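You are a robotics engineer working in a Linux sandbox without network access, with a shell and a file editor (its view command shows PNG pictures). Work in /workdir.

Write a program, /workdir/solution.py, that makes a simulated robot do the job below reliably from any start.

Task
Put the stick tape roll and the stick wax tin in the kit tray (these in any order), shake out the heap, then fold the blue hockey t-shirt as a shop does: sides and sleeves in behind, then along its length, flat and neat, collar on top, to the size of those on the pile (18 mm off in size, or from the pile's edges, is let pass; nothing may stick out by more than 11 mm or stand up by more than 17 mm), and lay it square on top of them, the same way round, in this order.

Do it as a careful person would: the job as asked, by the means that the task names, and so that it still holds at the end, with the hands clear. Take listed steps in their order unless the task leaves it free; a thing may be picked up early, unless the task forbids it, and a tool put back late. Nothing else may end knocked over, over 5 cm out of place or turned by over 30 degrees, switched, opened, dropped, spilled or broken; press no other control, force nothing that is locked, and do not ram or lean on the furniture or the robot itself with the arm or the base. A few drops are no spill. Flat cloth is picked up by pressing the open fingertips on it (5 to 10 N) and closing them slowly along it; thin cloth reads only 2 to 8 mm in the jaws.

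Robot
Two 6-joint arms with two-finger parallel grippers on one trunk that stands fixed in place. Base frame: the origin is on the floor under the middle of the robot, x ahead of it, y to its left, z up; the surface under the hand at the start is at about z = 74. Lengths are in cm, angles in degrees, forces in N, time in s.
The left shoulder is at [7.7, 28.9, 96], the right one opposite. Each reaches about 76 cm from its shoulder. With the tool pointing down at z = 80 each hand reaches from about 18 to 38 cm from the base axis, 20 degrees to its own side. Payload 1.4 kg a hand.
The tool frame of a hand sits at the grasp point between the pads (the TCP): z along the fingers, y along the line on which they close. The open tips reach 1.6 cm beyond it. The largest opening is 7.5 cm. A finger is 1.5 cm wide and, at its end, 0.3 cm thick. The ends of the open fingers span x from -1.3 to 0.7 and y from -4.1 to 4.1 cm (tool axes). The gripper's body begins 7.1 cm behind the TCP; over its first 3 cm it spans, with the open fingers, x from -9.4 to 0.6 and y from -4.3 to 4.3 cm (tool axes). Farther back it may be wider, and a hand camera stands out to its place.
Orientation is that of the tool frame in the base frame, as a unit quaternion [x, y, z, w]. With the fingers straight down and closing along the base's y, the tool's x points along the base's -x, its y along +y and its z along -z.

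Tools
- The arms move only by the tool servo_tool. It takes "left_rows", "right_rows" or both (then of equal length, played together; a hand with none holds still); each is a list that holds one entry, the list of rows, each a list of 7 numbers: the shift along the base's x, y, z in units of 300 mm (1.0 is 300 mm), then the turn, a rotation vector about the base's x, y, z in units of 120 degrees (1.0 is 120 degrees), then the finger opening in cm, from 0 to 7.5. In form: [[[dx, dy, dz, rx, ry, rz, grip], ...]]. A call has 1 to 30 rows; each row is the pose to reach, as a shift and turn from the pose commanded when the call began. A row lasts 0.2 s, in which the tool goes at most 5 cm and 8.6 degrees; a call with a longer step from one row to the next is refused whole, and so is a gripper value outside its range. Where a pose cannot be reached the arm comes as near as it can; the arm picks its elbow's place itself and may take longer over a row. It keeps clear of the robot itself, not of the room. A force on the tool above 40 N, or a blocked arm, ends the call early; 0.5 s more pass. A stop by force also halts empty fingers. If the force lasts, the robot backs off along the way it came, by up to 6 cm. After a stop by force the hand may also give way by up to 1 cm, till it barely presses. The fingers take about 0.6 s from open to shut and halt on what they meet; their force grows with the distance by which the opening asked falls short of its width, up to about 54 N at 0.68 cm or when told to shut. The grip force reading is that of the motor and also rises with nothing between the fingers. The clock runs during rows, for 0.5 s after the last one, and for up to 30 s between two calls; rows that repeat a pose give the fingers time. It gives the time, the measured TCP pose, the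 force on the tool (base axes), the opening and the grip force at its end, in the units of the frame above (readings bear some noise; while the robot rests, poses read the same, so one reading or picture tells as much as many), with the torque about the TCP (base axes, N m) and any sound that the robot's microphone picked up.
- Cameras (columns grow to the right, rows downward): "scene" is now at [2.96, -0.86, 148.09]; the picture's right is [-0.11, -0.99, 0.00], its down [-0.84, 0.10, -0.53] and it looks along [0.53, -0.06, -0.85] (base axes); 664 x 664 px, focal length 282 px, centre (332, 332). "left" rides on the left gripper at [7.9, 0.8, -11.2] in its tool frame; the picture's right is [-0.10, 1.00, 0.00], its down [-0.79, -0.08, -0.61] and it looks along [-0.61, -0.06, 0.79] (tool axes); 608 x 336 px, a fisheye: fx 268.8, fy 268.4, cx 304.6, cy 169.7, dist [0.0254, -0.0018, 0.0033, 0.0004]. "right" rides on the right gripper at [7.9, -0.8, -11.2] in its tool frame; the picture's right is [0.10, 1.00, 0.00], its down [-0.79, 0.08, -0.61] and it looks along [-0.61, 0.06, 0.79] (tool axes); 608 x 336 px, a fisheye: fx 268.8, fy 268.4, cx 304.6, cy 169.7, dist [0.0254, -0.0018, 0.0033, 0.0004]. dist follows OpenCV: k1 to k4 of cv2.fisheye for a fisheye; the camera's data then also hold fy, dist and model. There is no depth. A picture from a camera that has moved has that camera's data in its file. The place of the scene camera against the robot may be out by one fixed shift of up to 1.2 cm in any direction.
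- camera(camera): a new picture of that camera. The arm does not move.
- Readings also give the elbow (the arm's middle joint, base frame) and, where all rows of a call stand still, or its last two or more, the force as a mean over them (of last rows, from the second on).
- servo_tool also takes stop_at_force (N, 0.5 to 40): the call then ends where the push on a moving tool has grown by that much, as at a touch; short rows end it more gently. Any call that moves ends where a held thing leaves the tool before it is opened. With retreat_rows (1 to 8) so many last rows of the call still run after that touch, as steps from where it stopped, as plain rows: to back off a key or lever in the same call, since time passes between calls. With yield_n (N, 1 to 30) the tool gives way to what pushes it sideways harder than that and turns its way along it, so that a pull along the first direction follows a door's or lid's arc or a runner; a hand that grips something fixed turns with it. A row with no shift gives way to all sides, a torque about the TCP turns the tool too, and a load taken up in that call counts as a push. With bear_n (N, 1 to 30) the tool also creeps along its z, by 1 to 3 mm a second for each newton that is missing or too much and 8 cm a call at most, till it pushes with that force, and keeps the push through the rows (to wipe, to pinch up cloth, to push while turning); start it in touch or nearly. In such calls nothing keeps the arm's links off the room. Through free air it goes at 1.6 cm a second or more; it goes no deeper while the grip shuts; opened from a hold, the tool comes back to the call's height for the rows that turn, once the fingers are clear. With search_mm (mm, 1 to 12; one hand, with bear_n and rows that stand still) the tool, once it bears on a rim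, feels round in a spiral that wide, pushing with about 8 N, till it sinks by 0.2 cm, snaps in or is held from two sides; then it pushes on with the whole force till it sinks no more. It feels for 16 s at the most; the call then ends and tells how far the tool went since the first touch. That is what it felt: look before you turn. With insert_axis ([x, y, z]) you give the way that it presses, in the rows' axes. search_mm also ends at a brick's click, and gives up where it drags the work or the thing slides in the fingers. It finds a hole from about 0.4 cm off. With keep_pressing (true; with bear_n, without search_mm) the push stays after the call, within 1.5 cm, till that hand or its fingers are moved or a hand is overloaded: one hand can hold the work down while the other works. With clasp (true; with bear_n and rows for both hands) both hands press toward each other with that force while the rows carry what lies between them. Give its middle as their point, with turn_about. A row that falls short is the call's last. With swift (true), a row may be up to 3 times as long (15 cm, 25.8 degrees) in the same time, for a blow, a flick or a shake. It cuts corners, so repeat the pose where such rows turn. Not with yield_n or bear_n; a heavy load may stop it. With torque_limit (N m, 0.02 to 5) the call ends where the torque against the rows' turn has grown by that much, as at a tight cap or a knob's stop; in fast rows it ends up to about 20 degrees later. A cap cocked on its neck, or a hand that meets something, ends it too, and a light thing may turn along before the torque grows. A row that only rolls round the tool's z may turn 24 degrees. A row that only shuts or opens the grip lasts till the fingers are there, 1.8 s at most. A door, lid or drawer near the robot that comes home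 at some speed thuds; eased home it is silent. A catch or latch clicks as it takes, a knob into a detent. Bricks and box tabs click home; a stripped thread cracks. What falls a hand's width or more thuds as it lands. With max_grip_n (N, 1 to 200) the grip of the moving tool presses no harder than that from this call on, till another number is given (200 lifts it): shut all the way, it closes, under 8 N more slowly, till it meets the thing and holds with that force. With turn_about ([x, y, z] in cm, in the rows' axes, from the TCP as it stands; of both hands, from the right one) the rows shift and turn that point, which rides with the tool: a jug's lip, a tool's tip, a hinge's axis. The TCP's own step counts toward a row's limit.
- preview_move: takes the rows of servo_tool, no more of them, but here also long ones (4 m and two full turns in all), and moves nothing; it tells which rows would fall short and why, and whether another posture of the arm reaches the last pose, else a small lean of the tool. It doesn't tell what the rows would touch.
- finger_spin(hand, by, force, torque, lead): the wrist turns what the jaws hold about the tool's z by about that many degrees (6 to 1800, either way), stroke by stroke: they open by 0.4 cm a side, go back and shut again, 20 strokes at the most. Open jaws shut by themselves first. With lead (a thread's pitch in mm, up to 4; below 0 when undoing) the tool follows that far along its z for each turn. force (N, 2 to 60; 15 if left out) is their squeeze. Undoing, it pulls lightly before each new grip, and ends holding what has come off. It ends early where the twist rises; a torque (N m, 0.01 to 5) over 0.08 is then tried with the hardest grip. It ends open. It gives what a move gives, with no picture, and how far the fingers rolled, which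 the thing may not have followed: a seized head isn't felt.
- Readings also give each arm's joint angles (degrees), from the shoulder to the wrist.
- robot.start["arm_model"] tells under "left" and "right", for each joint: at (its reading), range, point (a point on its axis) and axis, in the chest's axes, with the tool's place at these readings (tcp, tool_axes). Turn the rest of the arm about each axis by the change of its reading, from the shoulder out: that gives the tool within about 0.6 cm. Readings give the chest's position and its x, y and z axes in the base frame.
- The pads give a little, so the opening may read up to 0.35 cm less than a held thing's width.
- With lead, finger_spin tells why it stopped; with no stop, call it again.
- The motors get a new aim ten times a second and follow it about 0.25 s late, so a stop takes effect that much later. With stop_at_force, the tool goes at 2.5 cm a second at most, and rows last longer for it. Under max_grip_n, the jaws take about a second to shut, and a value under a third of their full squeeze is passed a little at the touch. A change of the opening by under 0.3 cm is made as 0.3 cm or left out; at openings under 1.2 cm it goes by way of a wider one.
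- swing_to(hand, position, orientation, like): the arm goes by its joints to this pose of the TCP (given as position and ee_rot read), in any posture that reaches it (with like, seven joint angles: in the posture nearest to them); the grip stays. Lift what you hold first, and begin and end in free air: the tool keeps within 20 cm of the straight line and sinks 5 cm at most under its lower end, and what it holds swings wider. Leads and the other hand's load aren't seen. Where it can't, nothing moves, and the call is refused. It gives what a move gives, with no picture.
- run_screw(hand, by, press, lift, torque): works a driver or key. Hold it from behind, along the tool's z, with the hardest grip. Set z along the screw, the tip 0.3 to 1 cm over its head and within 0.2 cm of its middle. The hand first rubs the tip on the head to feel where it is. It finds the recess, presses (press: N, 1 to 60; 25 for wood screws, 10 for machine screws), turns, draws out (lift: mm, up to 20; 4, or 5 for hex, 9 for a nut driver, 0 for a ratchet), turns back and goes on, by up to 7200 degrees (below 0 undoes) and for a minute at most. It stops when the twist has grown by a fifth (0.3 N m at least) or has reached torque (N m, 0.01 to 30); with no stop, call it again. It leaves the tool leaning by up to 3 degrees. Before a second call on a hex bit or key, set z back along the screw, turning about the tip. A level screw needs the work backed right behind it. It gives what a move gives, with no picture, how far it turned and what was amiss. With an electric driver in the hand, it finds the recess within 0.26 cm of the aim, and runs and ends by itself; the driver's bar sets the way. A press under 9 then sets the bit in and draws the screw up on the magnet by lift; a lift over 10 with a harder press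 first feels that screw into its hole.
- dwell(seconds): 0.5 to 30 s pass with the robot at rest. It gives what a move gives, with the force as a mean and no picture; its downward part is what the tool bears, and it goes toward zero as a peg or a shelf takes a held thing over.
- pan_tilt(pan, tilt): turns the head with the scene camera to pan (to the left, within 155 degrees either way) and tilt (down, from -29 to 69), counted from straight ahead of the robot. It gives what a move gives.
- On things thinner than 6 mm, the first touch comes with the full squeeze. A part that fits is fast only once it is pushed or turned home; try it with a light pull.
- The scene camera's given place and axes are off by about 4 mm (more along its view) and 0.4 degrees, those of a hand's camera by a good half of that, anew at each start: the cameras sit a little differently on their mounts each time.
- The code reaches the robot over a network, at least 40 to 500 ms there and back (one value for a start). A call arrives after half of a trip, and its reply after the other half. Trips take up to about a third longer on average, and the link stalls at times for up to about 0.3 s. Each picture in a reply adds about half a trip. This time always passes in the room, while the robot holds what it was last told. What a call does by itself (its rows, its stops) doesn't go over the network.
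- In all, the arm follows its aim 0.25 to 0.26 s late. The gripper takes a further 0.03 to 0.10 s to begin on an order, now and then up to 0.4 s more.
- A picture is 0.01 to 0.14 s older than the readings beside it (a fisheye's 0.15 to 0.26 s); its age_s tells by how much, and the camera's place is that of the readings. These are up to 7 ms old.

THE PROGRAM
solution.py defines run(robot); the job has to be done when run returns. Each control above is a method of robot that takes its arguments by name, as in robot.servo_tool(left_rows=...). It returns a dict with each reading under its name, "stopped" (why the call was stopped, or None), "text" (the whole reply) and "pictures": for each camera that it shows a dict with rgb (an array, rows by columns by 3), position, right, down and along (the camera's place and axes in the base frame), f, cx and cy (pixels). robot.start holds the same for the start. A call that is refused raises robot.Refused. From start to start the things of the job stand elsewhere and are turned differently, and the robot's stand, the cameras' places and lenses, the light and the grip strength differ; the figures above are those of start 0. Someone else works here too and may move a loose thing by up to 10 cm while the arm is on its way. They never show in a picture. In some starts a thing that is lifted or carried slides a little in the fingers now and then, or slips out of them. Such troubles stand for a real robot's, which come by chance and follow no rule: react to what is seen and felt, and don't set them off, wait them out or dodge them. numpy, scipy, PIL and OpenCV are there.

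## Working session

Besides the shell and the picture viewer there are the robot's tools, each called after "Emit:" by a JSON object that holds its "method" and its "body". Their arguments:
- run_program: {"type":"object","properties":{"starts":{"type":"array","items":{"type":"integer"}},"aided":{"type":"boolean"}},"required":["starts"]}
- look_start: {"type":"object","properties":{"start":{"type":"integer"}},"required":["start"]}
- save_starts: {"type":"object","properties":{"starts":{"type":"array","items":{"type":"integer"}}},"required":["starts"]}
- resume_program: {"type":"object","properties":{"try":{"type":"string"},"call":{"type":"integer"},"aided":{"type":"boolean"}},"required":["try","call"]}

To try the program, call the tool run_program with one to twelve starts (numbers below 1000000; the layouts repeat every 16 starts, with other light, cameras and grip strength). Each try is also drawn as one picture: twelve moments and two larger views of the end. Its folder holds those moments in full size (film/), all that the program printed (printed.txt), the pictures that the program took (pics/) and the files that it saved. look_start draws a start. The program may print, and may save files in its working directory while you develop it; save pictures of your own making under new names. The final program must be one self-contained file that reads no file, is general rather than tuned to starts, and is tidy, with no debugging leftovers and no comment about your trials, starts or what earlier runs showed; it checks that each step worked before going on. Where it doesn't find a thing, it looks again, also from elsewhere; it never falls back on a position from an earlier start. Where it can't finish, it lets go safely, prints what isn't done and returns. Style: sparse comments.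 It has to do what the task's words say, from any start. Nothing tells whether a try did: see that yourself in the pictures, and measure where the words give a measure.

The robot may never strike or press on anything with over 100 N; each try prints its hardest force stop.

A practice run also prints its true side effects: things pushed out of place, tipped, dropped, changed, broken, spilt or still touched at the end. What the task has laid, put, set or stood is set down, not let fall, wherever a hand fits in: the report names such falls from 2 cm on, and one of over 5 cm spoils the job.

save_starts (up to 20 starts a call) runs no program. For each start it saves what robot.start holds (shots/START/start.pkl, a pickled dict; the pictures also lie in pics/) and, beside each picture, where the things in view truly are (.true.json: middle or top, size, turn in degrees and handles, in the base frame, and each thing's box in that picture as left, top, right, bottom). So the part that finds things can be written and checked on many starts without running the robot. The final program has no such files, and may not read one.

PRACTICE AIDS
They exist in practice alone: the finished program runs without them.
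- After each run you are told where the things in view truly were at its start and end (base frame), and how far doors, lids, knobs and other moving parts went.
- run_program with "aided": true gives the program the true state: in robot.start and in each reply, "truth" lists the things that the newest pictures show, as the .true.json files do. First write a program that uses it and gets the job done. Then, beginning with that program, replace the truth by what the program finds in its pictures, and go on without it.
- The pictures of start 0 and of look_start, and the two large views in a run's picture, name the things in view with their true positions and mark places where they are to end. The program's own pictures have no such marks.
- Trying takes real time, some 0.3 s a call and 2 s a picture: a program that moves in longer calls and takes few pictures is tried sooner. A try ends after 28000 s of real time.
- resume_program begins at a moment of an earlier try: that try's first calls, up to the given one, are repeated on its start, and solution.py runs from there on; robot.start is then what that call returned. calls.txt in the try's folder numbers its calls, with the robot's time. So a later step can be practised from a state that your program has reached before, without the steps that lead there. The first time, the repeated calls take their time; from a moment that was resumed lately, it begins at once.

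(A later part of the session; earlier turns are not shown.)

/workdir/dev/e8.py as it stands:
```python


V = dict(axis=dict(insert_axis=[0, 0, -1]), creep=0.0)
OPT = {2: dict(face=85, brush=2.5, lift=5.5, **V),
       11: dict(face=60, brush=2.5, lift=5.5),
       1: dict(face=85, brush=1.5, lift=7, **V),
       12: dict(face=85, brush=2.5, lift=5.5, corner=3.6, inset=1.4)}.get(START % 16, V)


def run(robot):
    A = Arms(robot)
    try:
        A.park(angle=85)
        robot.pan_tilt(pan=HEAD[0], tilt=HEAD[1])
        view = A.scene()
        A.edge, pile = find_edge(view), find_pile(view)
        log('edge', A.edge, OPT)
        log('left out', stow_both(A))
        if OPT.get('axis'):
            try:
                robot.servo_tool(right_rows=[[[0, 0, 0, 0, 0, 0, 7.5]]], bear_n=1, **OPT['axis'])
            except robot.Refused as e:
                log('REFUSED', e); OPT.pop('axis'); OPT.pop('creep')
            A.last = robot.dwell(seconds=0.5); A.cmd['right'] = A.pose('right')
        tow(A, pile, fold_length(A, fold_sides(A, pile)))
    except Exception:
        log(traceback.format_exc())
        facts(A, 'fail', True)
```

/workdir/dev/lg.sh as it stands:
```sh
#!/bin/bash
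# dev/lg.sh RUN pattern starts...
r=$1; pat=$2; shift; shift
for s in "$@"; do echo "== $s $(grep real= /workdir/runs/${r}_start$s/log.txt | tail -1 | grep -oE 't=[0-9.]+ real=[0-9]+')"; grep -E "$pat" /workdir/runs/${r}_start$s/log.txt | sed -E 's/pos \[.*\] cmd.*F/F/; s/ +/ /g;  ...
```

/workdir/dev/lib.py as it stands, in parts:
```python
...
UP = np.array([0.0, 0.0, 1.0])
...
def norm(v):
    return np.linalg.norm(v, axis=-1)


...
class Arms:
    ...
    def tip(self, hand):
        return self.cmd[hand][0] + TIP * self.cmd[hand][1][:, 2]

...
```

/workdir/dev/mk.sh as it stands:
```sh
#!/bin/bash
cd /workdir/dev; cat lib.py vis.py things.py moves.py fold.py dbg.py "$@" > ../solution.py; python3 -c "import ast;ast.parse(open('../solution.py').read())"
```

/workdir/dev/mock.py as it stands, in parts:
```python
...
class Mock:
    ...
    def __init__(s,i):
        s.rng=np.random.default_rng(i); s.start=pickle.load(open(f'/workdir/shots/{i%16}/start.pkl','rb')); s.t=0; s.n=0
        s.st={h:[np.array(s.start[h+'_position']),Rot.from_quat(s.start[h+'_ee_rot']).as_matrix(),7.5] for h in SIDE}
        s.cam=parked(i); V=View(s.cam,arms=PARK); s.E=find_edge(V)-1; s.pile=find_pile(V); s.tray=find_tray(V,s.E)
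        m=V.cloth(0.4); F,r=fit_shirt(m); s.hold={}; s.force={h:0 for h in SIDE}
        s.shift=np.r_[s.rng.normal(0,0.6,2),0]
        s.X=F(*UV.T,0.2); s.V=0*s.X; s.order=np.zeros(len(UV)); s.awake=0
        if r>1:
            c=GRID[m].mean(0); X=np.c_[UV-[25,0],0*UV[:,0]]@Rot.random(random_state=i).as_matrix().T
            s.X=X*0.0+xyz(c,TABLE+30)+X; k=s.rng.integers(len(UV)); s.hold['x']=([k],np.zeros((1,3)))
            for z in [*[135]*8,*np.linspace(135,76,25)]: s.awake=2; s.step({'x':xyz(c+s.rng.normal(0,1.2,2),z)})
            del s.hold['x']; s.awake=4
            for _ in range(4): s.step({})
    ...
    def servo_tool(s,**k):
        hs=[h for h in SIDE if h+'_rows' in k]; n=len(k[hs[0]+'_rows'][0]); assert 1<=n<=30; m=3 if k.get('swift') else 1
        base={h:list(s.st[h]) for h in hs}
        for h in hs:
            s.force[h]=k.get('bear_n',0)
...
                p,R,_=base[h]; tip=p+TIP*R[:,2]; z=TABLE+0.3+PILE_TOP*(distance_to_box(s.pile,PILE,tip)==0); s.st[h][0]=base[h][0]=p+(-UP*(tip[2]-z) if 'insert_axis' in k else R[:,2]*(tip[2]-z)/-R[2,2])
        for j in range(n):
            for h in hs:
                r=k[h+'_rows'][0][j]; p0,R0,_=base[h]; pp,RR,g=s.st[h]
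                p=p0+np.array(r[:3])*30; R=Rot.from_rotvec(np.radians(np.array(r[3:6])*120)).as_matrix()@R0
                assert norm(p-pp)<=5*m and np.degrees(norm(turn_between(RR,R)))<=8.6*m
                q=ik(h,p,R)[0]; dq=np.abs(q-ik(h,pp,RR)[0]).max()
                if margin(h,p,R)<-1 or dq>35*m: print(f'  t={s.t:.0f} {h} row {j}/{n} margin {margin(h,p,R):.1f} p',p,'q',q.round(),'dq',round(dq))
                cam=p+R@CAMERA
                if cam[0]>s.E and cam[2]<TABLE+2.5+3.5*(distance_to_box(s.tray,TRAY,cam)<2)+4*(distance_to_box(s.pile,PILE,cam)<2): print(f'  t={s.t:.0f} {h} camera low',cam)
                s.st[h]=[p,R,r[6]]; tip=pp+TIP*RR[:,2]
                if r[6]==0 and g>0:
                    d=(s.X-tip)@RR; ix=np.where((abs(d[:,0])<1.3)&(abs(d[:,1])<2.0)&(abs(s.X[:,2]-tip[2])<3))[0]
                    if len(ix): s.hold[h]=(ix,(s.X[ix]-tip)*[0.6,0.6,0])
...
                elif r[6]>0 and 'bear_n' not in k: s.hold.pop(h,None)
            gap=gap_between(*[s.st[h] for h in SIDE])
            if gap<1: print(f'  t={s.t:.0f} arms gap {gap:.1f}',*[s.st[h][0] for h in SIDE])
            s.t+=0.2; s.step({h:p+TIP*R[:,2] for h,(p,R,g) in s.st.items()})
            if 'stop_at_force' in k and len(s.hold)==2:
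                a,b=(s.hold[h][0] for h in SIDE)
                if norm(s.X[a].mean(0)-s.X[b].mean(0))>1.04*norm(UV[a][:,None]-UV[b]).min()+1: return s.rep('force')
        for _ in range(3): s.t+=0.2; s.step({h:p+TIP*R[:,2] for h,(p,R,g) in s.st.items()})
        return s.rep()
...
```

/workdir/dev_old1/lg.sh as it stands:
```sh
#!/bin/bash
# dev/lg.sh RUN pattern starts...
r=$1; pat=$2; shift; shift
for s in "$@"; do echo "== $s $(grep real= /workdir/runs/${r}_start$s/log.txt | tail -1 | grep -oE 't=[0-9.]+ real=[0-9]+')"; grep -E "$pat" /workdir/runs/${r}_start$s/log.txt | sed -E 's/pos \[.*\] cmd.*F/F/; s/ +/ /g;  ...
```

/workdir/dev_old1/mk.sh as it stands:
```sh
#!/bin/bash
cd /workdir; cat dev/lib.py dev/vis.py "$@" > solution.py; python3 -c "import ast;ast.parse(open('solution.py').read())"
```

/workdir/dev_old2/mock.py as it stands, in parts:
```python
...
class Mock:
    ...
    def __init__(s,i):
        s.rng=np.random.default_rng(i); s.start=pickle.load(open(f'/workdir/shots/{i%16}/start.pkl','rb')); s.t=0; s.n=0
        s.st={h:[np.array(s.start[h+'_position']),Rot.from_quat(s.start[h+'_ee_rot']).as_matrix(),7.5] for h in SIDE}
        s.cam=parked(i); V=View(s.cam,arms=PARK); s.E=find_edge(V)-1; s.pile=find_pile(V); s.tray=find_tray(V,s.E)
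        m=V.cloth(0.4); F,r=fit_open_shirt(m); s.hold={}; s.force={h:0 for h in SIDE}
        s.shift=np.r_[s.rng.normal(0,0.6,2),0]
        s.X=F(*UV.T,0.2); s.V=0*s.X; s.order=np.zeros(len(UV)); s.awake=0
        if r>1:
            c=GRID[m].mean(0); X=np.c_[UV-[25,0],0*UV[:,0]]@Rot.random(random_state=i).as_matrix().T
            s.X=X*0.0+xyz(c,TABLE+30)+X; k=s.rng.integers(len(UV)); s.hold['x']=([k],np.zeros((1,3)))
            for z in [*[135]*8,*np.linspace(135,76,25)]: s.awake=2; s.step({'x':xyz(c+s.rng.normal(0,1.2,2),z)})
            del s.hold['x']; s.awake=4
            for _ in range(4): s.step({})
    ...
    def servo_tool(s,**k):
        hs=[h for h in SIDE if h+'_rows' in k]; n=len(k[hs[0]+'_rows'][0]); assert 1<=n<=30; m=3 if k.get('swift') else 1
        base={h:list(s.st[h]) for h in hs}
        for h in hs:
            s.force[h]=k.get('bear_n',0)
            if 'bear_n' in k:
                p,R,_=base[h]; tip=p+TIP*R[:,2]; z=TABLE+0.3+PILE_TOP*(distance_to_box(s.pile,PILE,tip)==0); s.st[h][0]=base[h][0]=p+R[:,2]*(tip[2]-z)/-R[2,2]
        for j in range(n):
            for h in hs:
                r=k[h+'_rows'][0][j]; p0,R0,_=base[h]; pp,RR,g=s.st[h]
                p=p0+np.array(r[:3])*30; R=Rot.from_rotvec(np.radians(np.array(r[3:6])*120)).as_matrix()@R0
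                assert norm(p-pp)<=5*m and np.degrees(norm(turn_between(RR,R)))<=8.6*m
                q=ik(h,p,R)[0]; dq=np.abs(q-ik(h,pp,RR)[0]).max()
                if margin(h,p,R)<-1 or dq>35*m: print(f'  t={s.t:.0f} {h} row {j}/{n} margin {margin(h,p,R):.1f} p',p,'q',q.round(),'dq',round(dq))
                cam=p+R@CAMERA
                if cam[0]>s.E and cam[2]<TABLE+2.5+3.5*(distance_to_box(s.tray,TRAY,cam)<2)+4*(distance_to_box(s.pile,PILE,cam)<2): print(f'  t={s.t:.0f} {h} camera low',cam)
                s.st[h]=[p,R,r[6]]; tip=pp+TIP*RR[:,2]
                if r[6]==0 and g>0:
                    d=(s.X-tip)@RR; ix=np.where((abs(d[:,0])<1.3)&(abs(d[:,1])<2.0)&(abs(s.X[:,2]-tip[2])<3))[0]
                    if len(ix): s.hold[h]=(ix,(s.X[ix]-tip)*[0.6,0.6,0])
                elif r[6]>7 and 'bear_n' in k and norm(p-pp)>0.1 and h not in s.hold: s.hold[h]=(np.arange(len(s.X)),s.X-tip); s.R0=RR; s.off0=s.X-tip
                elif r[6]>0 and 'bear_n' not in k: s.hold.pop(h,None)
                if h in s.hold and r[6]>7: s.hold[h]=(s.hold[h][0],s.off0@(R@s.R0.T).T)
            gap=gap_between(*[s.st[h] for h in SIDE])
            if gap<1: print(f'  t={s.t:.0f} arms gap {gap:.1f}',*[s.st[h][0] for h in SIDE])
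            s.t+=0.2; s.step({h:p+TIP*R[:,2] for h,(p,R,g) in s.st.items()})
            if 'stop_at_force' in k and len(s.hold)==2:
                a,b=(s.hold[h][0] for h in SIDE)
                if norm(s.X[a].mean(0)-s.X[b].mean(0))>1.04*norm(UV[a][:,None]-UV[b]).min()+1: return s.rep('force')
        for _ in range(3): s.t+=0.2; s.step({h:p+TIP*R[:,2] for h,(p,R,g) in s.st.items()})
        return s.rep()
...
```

```bash
cd /workdir; python3 - <<'E'
def sub(f,a,b,n=1):
    s=open(f).read(); assert a in s,(f,a); open(f,'w').write(s.replace(a,b,n))
M='/workdir/dev/mock.py'
sub(M,"fit_open_shirt","fit_shirt")
sub(M,"""                elif r[6]>7 and 'bear_n' in k and norm(p-pp)>0.1 and h not in s.hold: s.hold[h]=(np.arange(len(s.X)),s.X-tip); s.R0=RR; s.off0=s.X-tip
""","""                elif r[6]>0 and 'bear_n' in k and norm((p-pp)[:2])>0.2 and h not in s.hold:
                    ix=np.arange(len(s.X)) if len(hs)==1 else np.where(norm((s.X-tip)[:,:2])<6)[0]; s.hold[h]=(ix,s.X[ix]-tip)
""")
sub(M,"""                if h in s.hold and r[6]>7: s.hold[h]=(s.hold[h][0],s.off0@(R@s.R0.T).T)
""","")
sub(M,"            if 'bear_n' in k:\n                p,R,_=base[h];","            if k.get('bear_n',0)>1:\n                p,R,_=base[h];")
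sub(M,"base[h][0]=p+R[:,2]*(tip[2]-z)/-R[2,2]","base[h][0]=p+(-UP*(tip[2]-z) if 'insert_axis' in k else R[:,2]*(tip[2]-z)/-R[2,2])")
E
dev/mk.sh e8.py; (python3 dev/mock.py 1 2 3 4 7 > /tmp/m1.txt 2>&1 &); python3 dev/mock.py 9 11 12 15 2>&1 | cut -c1-170 | tail -40; sleep 20; cut -c1-170 /tmp/m1.txt | tail -40; W=170 dev/lg.sh mock 'Error|Trouble|room|place|STRIP|PACKET|END|HEM|FIT' 1 2 3 4 7 9 11 12 15
```

```text
  t=49 arms gap 0.3 [ 32.8 -20.3  84. ] [ 55.6 -21.6  78.5]
  t=73 arms gap 0.6 [ 28.7 -14.   78.3] [ 61.5 -12.5  78.3]
  t=150 right camera low [ 32.3 -86.   80.1]
  t=150 right camera low [ 33.3 -86.9  78.2]
  t=150 right camera low [ 33.  -87.3  76.9]
  t=150 right camera low [ 32.5 -87.8  75.7]
  t=150 right camera low [ 32.  -88.4  74.6]
  t=151 right camera low [ 31.4 -89.1  73.6]
  t=151 right camera low [ 31.4 -89.7  73.2]
  t=152 right row 1/5 margin -2.3 p [  33.4 -101.9   80.1] q [-70. 102.  14. -22.  88.  14.] dq 5
  t=152 right camera low [ 31.4 -90.4  73. ]
  t=152 right row 2/5 margin -4.6 p [  33.9 -102.4   80.1] q [-70. 102.  14. -23.  88.  18.] dq 5
  t=152 right camera low [ 32.6 -90.7  73. ]
  t=152 right row 3/5 margin -7.0 p [  34.5 -102.8   80. ] q [-69. 102.  14. -24.  88.  23.] dq 5
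  t=152 right camera low [ 33.8 -91.   73.1]
  t=152 right row 4/5 margin -11.6 p [  35.7 -103.6   80. ] q [-69. 102.  14. -24.  87.  23.] dq 1
  t=152 right camera low [ 34.9 -91.8  73.1]
  t=153 right row 0/5 margin -11.6 p [  35.7 -103.6   80. ] q [-69. 102.  14. -24.  87.  23.] dq 0
  t=153 right camera low [ 34.9 -91.8  73.1]
  t=153 right row 1/5 margin -11.6 p [  35.7 -103.6   80.1] q [-69. 102.  14. -24.  87.  23.] dq 0
  t=153 right camera low [ 34.9 -91.8  73.2]
  t=153 right row 2/5 margin -11.3 p [  35.7 -103.6   80.4] q [-69. 101.  14. -23.  87.  23.] dq 0
  t=153 right camera low [ 34.9 -91.8  73.5]
  t=154 right row 3/5 margin -9.5 p [  35.7 -103.6   83. ] q [-69. 100.  14. -24.  87.  23.] dq 2
  t=154 right camera low [ 35.  -92.   75.7]
  t=154 right row 4/5 margin -7.2 p [  35.7 -103.6   86.9] q [-69.  96.  14. -22.  87.  23.] dq 3
  t=154 right camera low [ 35.1 -92.3  79.2]
  t=155 right row 0/24 margin -4.7 p [  33.7 -103.7   86.9] q [-70.  97.  14. -23.  88.  21.] dq 2
  t=155 right camera low [ 33.1 -92.5  79.1]
  t=155 right row 1/24 margin -3.6 p [  33.2 -103.5   86.9] q [-70.  97.  14. -23.  89.  14.] dq 7
  t=155 right camera low [ 31.7 -92.7  78.7]
  t=155 right row 2/24 margin -2.4 p [  32.8 -103.4   86.9] q [-70.  97.  14. -23.  89.   7.] dq 7
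  t=155 right camera low [ 30.2 -92.9  78.5]
  t=155 right row 3/24 margin -1.2 p [  32.3 -103.3   86.9] q [-70.  97.  14. -24.  90.   1.] dq 7
  t=155 right camera low [ 28.7 -93.1  78.4]
  t=155 right camera low [ 27.2 -93.4  78.5]
  t=156 right camera low [ 25.7 -93.6  78.7]
  t=156 right camera low [ 26.2 -92.4  79.2]
  t=156 right camera low [ 26.7 -91.2  79.9]
start 15 time 164 real 14
  t=43 arms gap -0.5 [ 34.3 -12.6  84.5] [ 54.3 -15.8  78.5]
  t=43 arms gap 0.1 [ 31.6 -15.   84. ] [ 54.3 -15.8  78.5]
  t=72 arms gap 0.8 [ 26.1 -14.1  79.6] [ 58.5 -13.2  81.9]
  t=72 arms gap 0.4 [ 26.1 -13.5  79.3] [ 58.6 -12.   81. ]
  t=72 arms gap -0.2 [ 26.2 -12.8  79. ] [ 58.7 -10.9  80.1]
  t=72 arms gap 0.6 [ 26.2 -12.1  78.7] [58.7 -9.8 79.2]
  t=73 arms gap 1.0 [ 26.3 -10.5  78.1] [58.9 -7.8 78. ]
  t=74 arms gap 0.9 [26.3 -9.5 77.9] [58.9 -6.7 77.7]
start 4 time 147 real 12
  t=23 arms gap 1.0 [33.1  1.5 85.1] [58.7 -0.1 78.4]
  t=23 arms gap 1.0 [31.4 -0.6 84.7] [58.7 -0.1 78.4]
  t=47 arms gap -0.6 [ 37.5 -10.5  85. ] [ 55.  -16.7  78.4]
  t=47 arms gap -1.2 [ 35.2 -12.9  84.5] [ 55.  -16.7  78.4]
  t=48 arms gap -1.7 [ 32.8 -15.2  84. ] [ 55.  -16.7  78.4]
  t=48 arms gap 0.1 [ 32.8 -15.2  81.3] [ 55.  -16.7  78.4]
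  t=134 right row 7/16 margin -1.9 p [ 79.3 -52.3  81.7] q [-21.  99.  14. -11.  94.  74.] dq 15
  t=135 right row 8/16 margin -7.7 p [ 80.7 -52.8  81.7] q [-21.  98.  14. -10.  94.  70.] dq 4
  t=135 right row 9/16 margin -13.6 p [ 82.  -53.3  81.7] q [-21.  98.  14. -10.  94.  65.] dq 4
  t=135 right row 10/16 margin -14.7 p [ 81.4 -56.1  81.7] q [-23.  98.  14. -10.  94.  66.] dq 2
  t=135 right row 11/16 margin -15.1 p [ 80.5 -58.8  81.7] q [-25.  98.  14. -10.  94.  67.] dq 2
  t=135 right row 12/16 margin -15.5 p [ 79.5 -61.6  81.7] q [-27.  98.  14. -10.  94.  68.] dq 2
  t=136 right row 13/16 margin -15.9 p [ 78.4 -64.3  81.7] q [-29.  98.  14. -10.  94.  69.] dq 2
  t=136 right row 14/16 margin -16.1 p [ 77.2 -66.9  81.7] q [-31.  98.  14. -10.  94.  70.] dq 2
  t=136 right row 15/16 margin -16.3 p [ 75.8 -69.5  81.7] q [-33.  98.  14. -10.  94.  71.] dq 2
  t=137 right row 0/30 margin -5.6 p [ 73.  -69.   81.7] q [-34.  99.  14. -11.  94.  73.] dq 3
  t=139 right row 12/30 margin -2.0 p [ 61.5 -60.9  82.8] q [-33.  76.  23.  60.  91. 120.] dq 11
  t=139 right row 13/30 margin -7.1 p [ 61.  -59.7  82.8] q [-32.  80.  14.  70.  91. 125.] dq 11
  t=140 right row 14/30 margin -12.4 p [ 60.3 -58.4  82.8] q [-31.  67.  40.  56.  91. 130.] dq 26
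  t=140 right row 15/30 margin -17.8 p [ 59.7 -57.1  82.8] q [-30.  60.  54.  48.  91. 136.] dq 14
  t=140 right row 16/30 margin -23.5 p [ 59.4 -55.7  82.8] q [-29.  57.  61.  45.  91. 142.] dq 7
  t=140 right row 17/30 margin -29.3 p [ 59.2 -54.4  82.8] q [-27.  54.  66.  42.  91. 147.] dq 6
  t=140 right row 18/30 margin -35.3 p [ 59.  -53.   82.8] q [-26.  51.  71.  40.  91. 153.] dq 6
  t=141 right row 19/30 margin -41.3 p [ 58.8 -51.6  82.7] q [-24.  49.  75.  38.  91. 159.] dq 6
  t=141 right row 20/30 margin -34.1 p [ 58.3 -53.1  82.7] q [-26.  50.  73.  38.  91. 152.] dq 7
  t=141 right row 21/30 margin -28.1 p [ 58.2 -54.6  82.6] q [-28.  52.  70.  40.  91. 146.] dq 6
  t=141 right row 22/30 margin -22.2 p [ 58.1 -56.   82.6] q [-30.  54.  67.  42.  91. 140.] dq 6
  t=141 right row 23/30 margin -16.4 p [ 58.2 -57.4  82.6] q [-31.  57.  61.  44.  91. 134.] dq 6
  t=142 right row 24/30 margin -10.7 p [ 58.3 -58.8  82.6] q [-32.  60.  55.  47.  91. 129.] dq 6
  t=142 right row 25/30 margin -5.3 p [ 58.5 -60.2  82.5] q [-34.  64.  47.  51.  91. 123.] dq 8
start 7 time 159 real 12
== 1 t=133.3 real=10
FIT 0 [ 26.6 -29.1] 0.0 0.16
room [0. 3.] 8.05 0.9
FIT 0 [ 26.6 -26.1] 0.0 0.16
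FIT 1 [ 26.7 -26.1] 0.0 0.15
place [31. -7.] -14 (np.float64(22.0), np.float64(17.45))
FIT 1 [31.6 -7.6] -12.0 0.21
STRIP [31.7 -7.4] -12.9 48.34 pull 22.0 
STRIP [27.7 -6. ] -14.73 30.45 
HEM [27.1 -5.5] -45.45 span 9.96 
PACKET [ 45.5 -13.7] 160.32 (np.float64(20.10), 24.29) print 41.31 pile [ 46. -72.6] 26.57 
END [-1.8 -2.3] -35.69 0.7
== 2 t=129.3 real=10
FIT 0 [ 22.3 -17.4] 0.0 0.16
room [0. 0.] 0.0 0.0
FIT 1 [ 22.3 -17.4] 0.0 0.14
place [25. -3.] 0 (np.float64(13.0), np.float64(2.6))
FIT 1 [24.6 -2.6] -1.5 0.31
STRIP [24.9 -1.6] -2.9 48.56 pull 13.0 
STRIP [23. -1.9] -2.09 36.95 
HEM [26.4 -2.4] -2.77 span 8.84 
PACKET [48. -4.1] 172.51 (np.float64(21.95), 21.70) print 50.75 pile [ 43.3 -65. ] 16.7 
END [-0.2 -4.4] -25.0 0.25
== 3 t=145.3 real=13
FIT 0 [ 27. -21.3] -1.25 0.16
room [-1. -1.] 4.25 0.59
FIT 1 [ 27. -21.3] -1.25 0.17
place [28. -7.] -2 (np.float64(18.0), np.float64(4.29))
FIT 1 [27.8 -6.8] -3.0 0.22
STRIP [28. -4.9] -4.31 48.41 pull 18.0 
STRIP [26.5 -5.1] -3.42 31.83 
HEM [25.5 -3.9] -3.2 span 10.05 
PACKET [47.2 -5.2] 177.77 (np.float64(21.88), 23.29) print 61.56 pile [ 47.7 -66.4] 2.01 
END [-5.5 -8.4] -56.94 -0.01
== 4 t=138.1 real=12
FIT 0 [ 26. -16.9] -2.0 0.16
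room [-1. -4.] 8.53 1.24
FIT 0 [ 25. -20.9] -2.0 0.16
FIT 1 [ 25. -20.9] -2.0 0.15
place [26. -6.] 2 (np.float64(14.0), np.float64(2.80))
FIT 1 [25.4 -5.2] -0.75 0.30
STRIP [25.7 -5.3] -0.25 48.27 pull 14.0 
STRIP [27.7 -5. ] -1.35 32.21 
HEM [26.6 -4.7] -0.38 span 8.93 
PACKET [47.3 -4.9] 177.98 (np.float64(20.85), 21.78) print 56.94 pile [ 42.5 -61.5] 15.85 
END [-2.9 0.1] -6.88 0.35
== 7 t=146.5 real=12
FIT 0 [ 26.6 -11.7] -2.0 0.17
room [ -1. -10.] 18.69 3.01
FIT 0 [ 25.6 -21.7] -2.25 0.17
FIT 1 [ 25.6 -21.7] -2.25 0.16
place [25. -2.] 0 (np.float64(12.0), np.float64(2.40))
FIT 1 [24.7 -1.5] -1.75 0.26
STRIP [24.8 -1.2] -2.23 48.64 pull 13.0 
STRIP [28.5 -1.2] -2.87 31.69 
HEM [26.1 -1.1] -2.73 span 8.94 
PACKET [47.8 -1.8] 177.29 (np.float64(21.95), 22.52) print 61.06 pile [ 58.5 -61.2] -20.09 
END [ 2.3 -1. ] -15.5 0.15
== 9 t=140.1 real=11
FIT 0 [ 26.3 -15.2] -3.75 0.16
room [-1. -6.] 11.87 1.91
FIT 0 [ 25.2 -21.2] -3.75 0.16
FIT 1 [ 25.2 -21.3] -3.5 0.16
place [25. -2.] 0 (np.float64(12.0), np.float64(2.40))
FIT 1 [24.5 -1.4] -2.25 0.27
STRIP [24.8 -1.2] -3.11 48.13 pull 13.0 
STRIP [28. -0.6] -5.47 32.15 
HEM [26.7 -2.1] -3.24 span 9.87 
PACKET [48.3 -4.2] 173.24 (np.float64(21.76), 22.85) print 64.06 pile [ 52.9 -63.9] -3.93 
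END [ 0.4 -0.6] -8.69 0.4
== 11 t=126.2 real=11
FIT 0 [ 25.1 -21.9] -1.75 0.16
room [0. 0.] 0.0 0.0
FIT 1 [ 25. -22.2] -1.25 0.15
place [27. -6.] 0 (np.float64(16.0), np.float64(3.2))
FIT 1 [26.6 -5.4] -2.0 0.28
STRIP [26.9 -4.5] -3.48 48.34 pull 16.0 
STRIP [27.2 -4.6] -3.24 32.18 
HEM [26.4 -4.1] -2.07 span 8.91 
PACKET [48. -5.] 178.09 (np.float64(21.89), 21.52) print 57.25 pile [ 39.9 -61.8] -3.99 
END [-11. -10.8] -68.81 0.44
== 12 t=133.4 real=10
FIT 0 [ 25.6 -17.3] -2.0 0.17
room [-2. -2.] 6.96 0.85
FIT 0 [ 23.6 -19.3] -2.0 0.15
FIT 1 [ 23.6 -19.4] -1.75 0.15
place [28. -9.] 0 (np.float64(18.0), np.float64(5.77))
FIT 1 [27.3 -8.2] -2.75 0.40
STRIP [27.7 -8.2] -2.08 47.98 pull 18.0 
STRIP [27. -8.] -2.57 30.74 
HEM [26.7 -7.8] -2.92 span 8.01 
PACKET [48.4 -9.4] 175.76 (np.float64(21.85), 20.60) print 48.44 pile [ 47.4 -63.2] 22.01 
END [-2.6 0.1] -1.69 0.25
== 15 t=149.3 real=13
FIT 0 [ 19.6 -31.3] -2.25 0.42
room [7. 5.] 37.03 2.58
FIT 0 [ 26.5 -26.3] -2.25 0.15
FIT 1 [ 26.6 -26.4] -2.25 0.15
place [29. -9.] -4 (np.float64(21.0), np.float64(4.62))
FIT 1 [28.8 -8.9] -4.5 0.23
STRIP [29.1 -7.1] -5.64 48.41 pull 21.0 
STRIP [23.7 -6.9] -4.55 32.56 
HEM [27.5 -6.2] -4.55 span 9.85 
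PACKET [49.2 -8. ] 176.82 (np.float64(22.04), 23.32) print 63.25 pile [ 37.6 -80. ] 11.31 
END [-10.4 -5.1] -33.75 0.14
```

```bash
cd /workdir; ls; ls dev; wc -l dev/*.py; cat dev/mk.sh; cat dev/lib.py
```

```text
dev
dev_old1
dev_old2
pics
runs
shots
solution.py
start0
v
all.py
common.py
dbg.py
e1.py
e2.py
e3.py
e4.py
e5.py
e6.py
e7.py
e8.py
fitcol.py
fitcol2.py
fitcol3.py
fitcol4.py
fitcol5.py
fold.py
lg.sh
lib.py
matplotlib_free.py
mk.sh
mock.py
moves.py
probe.py
show.py
t_things.py
t_vis.py
things.py
util.py
vis.py
    24 dev/all.py
    84 dev/common.py
    25 dev/dbg.py
    32 dev/e1.py
     6 dev/e2.py
    30 dev/e3.py
    46 dev/e4.py
   212 dev/e5.py
   243 dev/e6.py
    23 dev/e7.py
    28 dev/e8.py
    30 dev/fitcol.py
    31 dev/fitcol2.py
    17 dev/fitcol3.py
    25 dev/fitcol4.py
    37 dev/fitcol5.py
   259 dev/fold.py
   364 dev/lib.py
     2 dev/matplotlib_free.py
   134 dev/mock.py
   137 dev/moves.py
    36 dev/probe.py
    19 dev/show.py
    13 dev/t_things.py
     6 dev/t_vis.py
   152 dev/things.py
    18 dev/util.py
   321 dev/vis.py
  2354 total
#!/bin/bash
cd /workdir/dev; cat lib.py vis.py things.py moves.py fold.py dbg.py "$@" > ../solution.py; python3 -c "import ast;ast.parse(open('../solution.py').read())"
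"""Stows the tape roll and the wax tin, opens out and folds the t-shirt, and lays it on the pile."""
import math
import numpy as np
import cv2
from scipy.optimize import least_squares
from scipy.spatial.transform import Rotation as Rot

SIDE = {'left': 1, 'right': -1}
OTHER = {'left': 'right', 'right': 'left'}
TABLE = 74.0
TIP = 1.6
UP = np.array([0.0, 0.0, 1.0])


class Trouble(Exception):
    """A step did not go as planned; the caller looks again."""


# ---------------------------------------------------------------- geometry

def norm(v):
    return np.linalg.norm(v, axis=-1)


def unit(v):
    v = np.asarray(v, float)
    return v / max(norm(v), 1e-9)


def rot(axis, deg):
    return Rot.from_rotvec(unit(axis) * math.radians(deg)).as_matrix()


def heading(v):
    return math.degrees(math.atan2(v[1], v[0]))


def dirv(deg):
    return np.stack([np.cos(np.radians(deg)), np.sin(np.radians(deg))], -1)


def wrap(a, period=360.0):
    return (a + period / 2) % period - period / 2


def xyz(p, z):
    p = np.asarray(p, float)
    return np.concatenate([p[..., :2], np.broadcast_to(np.asarray(z, float), p.shape[:-1])[..., None]], -1)


def through(points, step=4.0, n=None):
    """Evenly spaced points along a polyline, without its first."""
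    points = np.array(points, float)
    s = np.r_[0, np.cumsum(norm(np.diff(points, axis=0)))]
    n = n or max(1, math.ceil(s[-1] / step))
    return np.stack([np.interp(np.arange(1, n + 1) / n * s[-1], s, c) for c in points.T], 1)


def climb(score, start, spread, levels=5):
    q, step = np.array(start, float), np.array(spread, float)
    best = score(q)
    for _ in range(levels):
        for _ in range(12):
            before = best
            for move in np.concatenate([np.diag(step), -np.diag(step)]):
                value = score(q + move)
                if value > best:
                    q, best = q + move, value
            if best == before:
                break
        step /= 2
    return q, best


class Frame:
    """Axes on the table: a runs along the heading yaw, b to the left of it."""

    def __init__(self, origin, yaw):
        self.o, self.yaw, self.u, self.v = np.array(origin, float)[:2], yaw, dirv(yaw), dirv(yaw + 90)

    def __call__(self, a, b, height=None):
        p = self.o + np.multiply.outer(a, self.u) + np.multiply.outer(b, self.v)
        return p if height is None else xyz(p, TABLE + height)

    def local(self, p):
        d = np.asarray(p)[..., :2] - self.o
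        return np.stack([d @ self.u, d @ self.v], -1)


# ---------------------------------------------------------------- the arms' build

LIMITS = np.array([[-110, 110], [-88, 118], [2, 162], [-88, 88], [2, 178], [-118, 118]], float)
CAMERA = np.array([7.9, 0.0, -11.2])
GIRTH = np.array([6.0, 5.5, 5.1, 4.5, 4.3, 7.3, 4.0, 2.5, 2.0, 2.0])


def base_of(hand):
    return np.array([6.0, 30.0 * SIDE[hand]])


def radial(hand, p):
    return heading(np.asarray(p)[:2] - base_of(hand))


def stretch_to(hand, p):
    return norm(np.asarray(p)[..., :2] - base_of(hand))


def tool(yaw, pitch=0.0):
    """Fingers down, facing yaw and closing across it; pitch leans the tips forward."""
    return rot(UP, yaw) @ rot([0, 1, 0], -pitch) @ np.diag([-1.0, 1.0, -1.0])


def yaw_of(R):
    """The heading that the tool would face if it were stood upright."""
    upright = rot(np.cross(R[:, 2], -UP), math.degrees(math.acos(np.clip(-R[2, 2], -1, 1)))) @ R
    return heading(-upright[:2, 0])


def ik(hand, p, R):
    """Joint angles, and by how much the arm could stretch farther."""
    wrist = np.asarray(p, float) - 4.4 * R[:, 0] - 16.7 * R[:, 2]
    turn = radial(hand, wrist)
    u, n = xyz(dirv(turn), 0), xyz(dirv(turn + 90), 0)
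    side = float(np.clip(R[:, 2] @ n, -1, 1))
    d = unit(R[:, 2] - side * n)
    pitch = (math.degrees(math.atan2(d @ u, d[2])) + 60) % 360 - 60
    fore = wrist - 7.35 * d - xyz(base_of(hand), 96)
    r, h = fore @ u - 2.0, fore[2]
    bend = math.acos(np.clip((r * r + h * h - 26.4 ** 2 - 25.22 ** 2) / (2 * 26.4 * 25.22), -1, 1))
    shoulder = math.degrees(math.atan2(r, h) - math.atan2(25.22 * math.sin(bend), 26.4 + 25.22 * math.cos(bend)))
    elbow = math.degrees(bend) + 13.76
    x0 = np.cross(n, d)
    roll = math.degrees(math.atan2(np.cross(x0, R[:, 0]) @ R[:, 2], x0 @ R[:, 0]))
    q = np.array([turn, shoulder, elbow, pitch - shoulder - elbow, 90 + math.degrees(math.asin(side)), roll])
    return q, 51.62 - math.hypot(r, h)


def chain(hand, q):
    """Shoulder, elbow, the two wrist joints, the TCP and the tool's axes."""
    u, n = xyz(dirv(q[0]), 0), xyz(dirv(q[0] + 90), 0)
    upper, fore, d = (math.sin(a) * u + math.cos(a) * UP for a in np.radians([q[1], q[1] + q[2] - 13.76, q[1:4].sum()]))
    joints = np.cumsum([xyz(base_of(hand), 96) + 2 * u, 26.4 * upper, 25.22 * fore, 7.35 * d], 0)
    z = math.sin(math.radians(q[4])) * d - math.cos(math.radians(q[4])) * n
    x = rot(z, q[5]) @ np.cross(n, d)
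    return joints, joints[3] + 16.7 * z + 4.4 * x, np.stack([x, np.cross(z, x), z], 1)


def skeleton(hand, p, R):
    """Centres of the balls, of radius GIRTH, that stand for the arm."""
    shoulder, elbow, wrist, roll = chain(hand, ik(hand, p, R)[0])[0]
    gripper = p + np.array([[-4.4, 0, -10], [-2.2, 0, -4.5], [0, 0, 0], CAMERA]) @ R.T
    return np.array([shoulder, elbow, (elbow + wrist) / 2, (elbow + 3 * wrist) / 4, wrist, roll, *gripper])


def gap_between(left, right):
    a, b = skeleton('left', *left[:2]), skeleton('right', *right[:2])
    return float((norm(a[:, None] - b) - GIRTH[:, None] - GIRTH).min())


def margin(hand, p, R):
    """Room left to the joints' ends and to the trunk, in degrees (a centimetre counts as four)."""
    q, slack = ik(hand, p, R)
    wrist, camera = np.abs(p + np.array([[-4.4, 0, -16.7], CAMERA]) @ R.T)
    trunk = min(norm(np.maximum(wrist - [16.5, 41, 99], 0)) - 7.5, norm(np.maximum(camera - [9, 36, 100], 0)) - 2.5)
    return min(4 * slack, 4 * trunk, float(np.minimum(q - LIMITS[:, 0], LIMITS[:, 1] - q).min()))


def tip_pose(hand, tip, R, need=4.0):
    """The tool with its fingertips at tip, leaned for reach or off the trunk by as little as it takes."""
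    axis, best = xyz(dirv(radial(hand, tip) - 90), 0), (-1e9, None)
    for off_trunk in range(0, 41, 5) if tip[0] < 34 else (0,):
        for lean in range(0, 80, 2) if stretch_to(hand, tip) > 33 else sorted(range(-40, 70, 2), key=abs):
            R2 = rot([0, 1, 0], off_trunk) @ rot(axis, lean) @ R
            pose = (tip - TIP * R2[:, 2], R2)
            room = margin(hand, *pose)
            if room >= need:
                return pose
            best = max(best, (room, pose), key=lambda b: b[0])
    return best[1]


def leaned(hand, p, R, need=3.0):
    return tip_pose(hand, p + TIP * R[:, 2], R, need)[1]


def turn_between(Ra, Rb):
    return Rot.from_matrix(Rb @ Ra.T).as_rotvec()


def blend(a, b, t):
    return (a[0] + (b[0] - a[0]) * t, Rot.from_rotvec(turn_between(a[1], b[1]) * t).as_matrix() @ a[1],
            a[2] + (b[2] - a[2]) * t)


def steps_needed(a, b, step=4.8, turn=8.3):
    return max(1, math.ceil(norm(b[0] - a[0]) / step), math.ceil(np.degrees(norm(turn_between(a[1], b[1]))) / turn))


def kept_apart(rows):
    """Leans both tools about their fingertips, wrists outward, wherever the arms would meet."""
    def leaning(i, angle):
        out = {}
        for h in SIDE:
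            p, R, grip = rows[h][i]
            R2 = rot(np.cross(rows[OTHER[h]][i][0] - p, UP), angle) @ R
            out[h] = (*tip_pose(h, p + TIP * R[:, 2], R2, 1.0), grip) if angle > 0 else rows[h][i]
        return out

    n = len(rows['left'])
    need = np.array([next((a for a in range(0, 36, 4) if gap_between(**leaning(i, a)) > 2.2), 36) for i in range(n)])
    need = (need - 5 * np.abs(np.arange(n)[:, None] - np.arange(n))).max(1)
    fixed = [leaning(i, need[i]) for i in range(n)]
    return {h: [f[h] for f in fixed] for h in SIDE}


# ---------------------------------------------------------------- moving

class Arms:
    """Keeps the commanded poses. A row is (TCP, tool axes, opening) in the base frame."""

    def __init__(self, robot):
        self.robot, self.last = robot, robot.start
        self.cmd = {h: self.pose(h) for h in SIDE}
        self.grip = {h: min(7.5, round(self.width(h), 1)) for h in SIDE}
        self.unsure = {h: True for h in SIDE}
        self.offset = {h: np.zeros(2) for h in SIDE}
        self.floor = {h: 0.3 for h in SIDE}
        self.white = {}
        self.edge, self.tray = BOX[0], None

    def pose(self, hand):
        return np.array(self.last[hand + '_position'], float), Rot.from_quat(self.last[hand + '_ee_rot']).as_matrix()

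    def pos(self, hand):
        return self.pose(hand)[0]

    def width(self, hand):
        return self.last[hand + '_width']

    def now(self, hand):
        return (*self.cmd[hand], self.grip[hand])

    def tip(self, hand):
        return self.cmd[hand][0] + TIP * self.cmd[hand][1][:, 2]

    def felt_tip(self, hand):
        p, R = self.pose(hand)
        return p + TIP * R[:, 2]

    def play(self, rows, **options):
        """Plays rows (hand -> list) and tells whether they ran to their end."""
        n = max(len(r) for r in rows.values())
        rows = {h: [self.now(h)] + r + r[-1:] * (n - len(r)) for h, r in rows.items()}
        k = 3 if options.get('swift') else 1
        fine = {h: [] for h in rows}
        for i in range(n):
            m = max(steps_needed(r[i], r[i + 1], 4.8 * k, 8.3 * k) for r in rows.values())
            for h, r in rows.items():
                fine[h] += [blend(r[i], r[i + 1], (j + 1) / m) for j in range(m)]
        total = len(fine[h])
        for i in range(0, total, 30):
            args = {h + '_rows': [[[*((p - self.cmd[h][0]) / 30).tolist(),
                                    *(np.degrees(turn_between(self.cmd[h][1], R)) / 120).tolist(),
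                                    float(np.clip(g, 0, 7.5))] for p, R, g in r[i:i + 30]]] for h, r in fine.items()}
            self.last = self.robot.servo_tool(**args, **options)
            cut = bool(self.last['stopped']) or any('out of reach' in key for key in self.last)
            if cut: log('   !', self.last['stopped'], [(k, self.last[k]) for k in self.last if 'out of reach' in k])  # DEV
            for h, r in fine.items():
                p, R, self.grip[h] = r[i:i + 30][-1]
                self.cmd[h] = (np.array(p, float), R)
                if cut:
                    self.cmd[h], self.unsure[h] = self.pose(h), True
                elif 'bear_n' in options:
                    self.cmd[h], self.unsure[h] = (self.pos(h), R), True
                elif self.unsure[h] and i + 30 >= total and p[2] > TABLE + 6:
                    self.cmd[h], self.unsure[h] = self.pose(h), False
            if cut:
                return False
        return True

    def line(self, hand, p=None, R=None, grip=None, n=1, step=4.5, start=None):
        a = start or self.now(hand)
        b = (a[0] if p is None else np.asarray(p, float), a[1] if R is None else R, a[2] if grip is None else grip)
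        n = max(n, steps_needed(a, b, step))
        return [(*blend(a, b, (i + 1) / n)[:2], b[2]) for i in range(n)]

    def move(self, hand, p=None, R=None, grip=None, n=1, **options):
        return self.play({hand: self.line(hand, p, R, grip, n)}, **options)

    def swing(self, hand, start, p, R, grip):
        """Rows that go round the arm's base, by way of its joint angles."""
        qa, qb = ik(hand, *start[:2])[0], ik(hand, p, R)[0]
        ea, eb = start[0] - chain(hand, qa)[1], p - chain(hand, qb)[1]
        way = []
        for t in np.arange(1, 60) / 60:
            _, at, axes = chain(hand, qa + (qb - qa) * t)
            at = at + ea * (1 - t) + eb * t
            way.append((xyz(at, max(at[2], min(start[0][2], p[2]))), axes, grip))
        way.append((p, R, grip))
        rows = [start]
        for a, b in zip(way, way[1:]):
            if steps_needed(rows[-1], b) > 1:
                rows.append(a)
        return [(at, leaned(hand, at, axes, 1.0), grip) for at, axes, _ in rows[1:]] + way[-1:]

    def route(self, hand, p, R, grip=None, clear=TABLE + 11):
        """Up, across at a safe height, and down to the pose."""
        rows = [self.now(hand)]
        p0, R0, grip0 = rows[0]
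        if p0[2] < clear - 1:
            rows += self.line(hand, xyz(p0, clear), leaned(hand, xyz(p0, clear), R0))
        over = xyz(p, max(p[2], clear))
        rows += self.swing(hand, rows[-1], over, leaned(hand, over, R) if p[2] < clear else R, grip0 if grip is None else grip)
        if p[2] < clear:
            rows += self.line(hand, p, R, start=rows[-1], step=3.5)
        return rows[1:]

    def travel(self, goals, clear=TABLE + 11):
        if not self.play({h: self.route(h, *goal, clear=clear) for h, goal in goals.items()}):
            raise Trouble('an arm did not get there')

    def aside(self, hand, angle=50):
        return xyz(base_of(hand) + 29 * dirv(angle * SIDE[hand]), 94), tool(angle * SIDE[hand])

    def park(self, *hands, angle=50):
        away = [h for h in hands or SIDE if norm(self.cmd[h][0] - self.aside(h, angle)[0]) > 3]
        if away:
            self.play({h: self.route(h, *self.aside(h, angle)) for h in away})

    def trace(self, hand, tips, R=None):
        """Rows that take the fingertips through tips while the tool turns evenly to R."""
        R0 = self.cmd[hand][1]
        R = tool(yaw_of(R0)) if R is None else R
        here, there = radial(hand, self.cmd[hand][0]), radial(hand, tips[-1])
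        yaws = [here + wrap(yaw_of(R0) - here), there + wrap(yaw_of(R) - there)]
        leans = [turn_between(tool(yaw), axes) for yaw, axes in zip(yaws, (R0, R))]
        rows = []
        for t, tip in zip(np.arange(1, len(tips) + 1) / len(tips), tips):
            lean = Rot.from_rotvec(leans[0] * (1 - t) + leans[1] * t).as_matrix()
            rows.append((*tip_pose(hand, np.asarray(tip, float), lean @ tool(yaws[0] * (1 - t) + yaws[1] * t)), self.grip[hand]))
        return rows

    def glide(self, paths, step=3.5, **options):
        """paths: hand -> (way points of the fingertips, tool axes at the end or None for upright)."""
        ways = {h: [self.tip(h), *points] for h, (points, _) in paths.items()}
        n = max(len(through(way, step)) for way in ways.values())
        rows = {h: self.trace(h, through(ways[h], n=n), R) for h, (_, R) in paths.items()}
        return self.play(kept_apart(rows) if len(rows) == 2 else rows, **options)

    def picture(self, camera):
        reply = self.robot.camera(camera=camera)
        self.truth = reply.get('truth')  # DEV
        return reply['pictures'][camera]

    def scene(self):
        view = View(self.picture('scene'), arms={h: self.pose(h) for h in SIDE}, white=self.white.get('scene'))
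        self.white['scene'] = view.white
        return view

    def close_up(self, hand):
        view = View(self.picture(hand), fingers=(*self.pose(hand), self.width(hand)), white=self.white.get(hand))
        self.white[hand] = view.white
        return view
```

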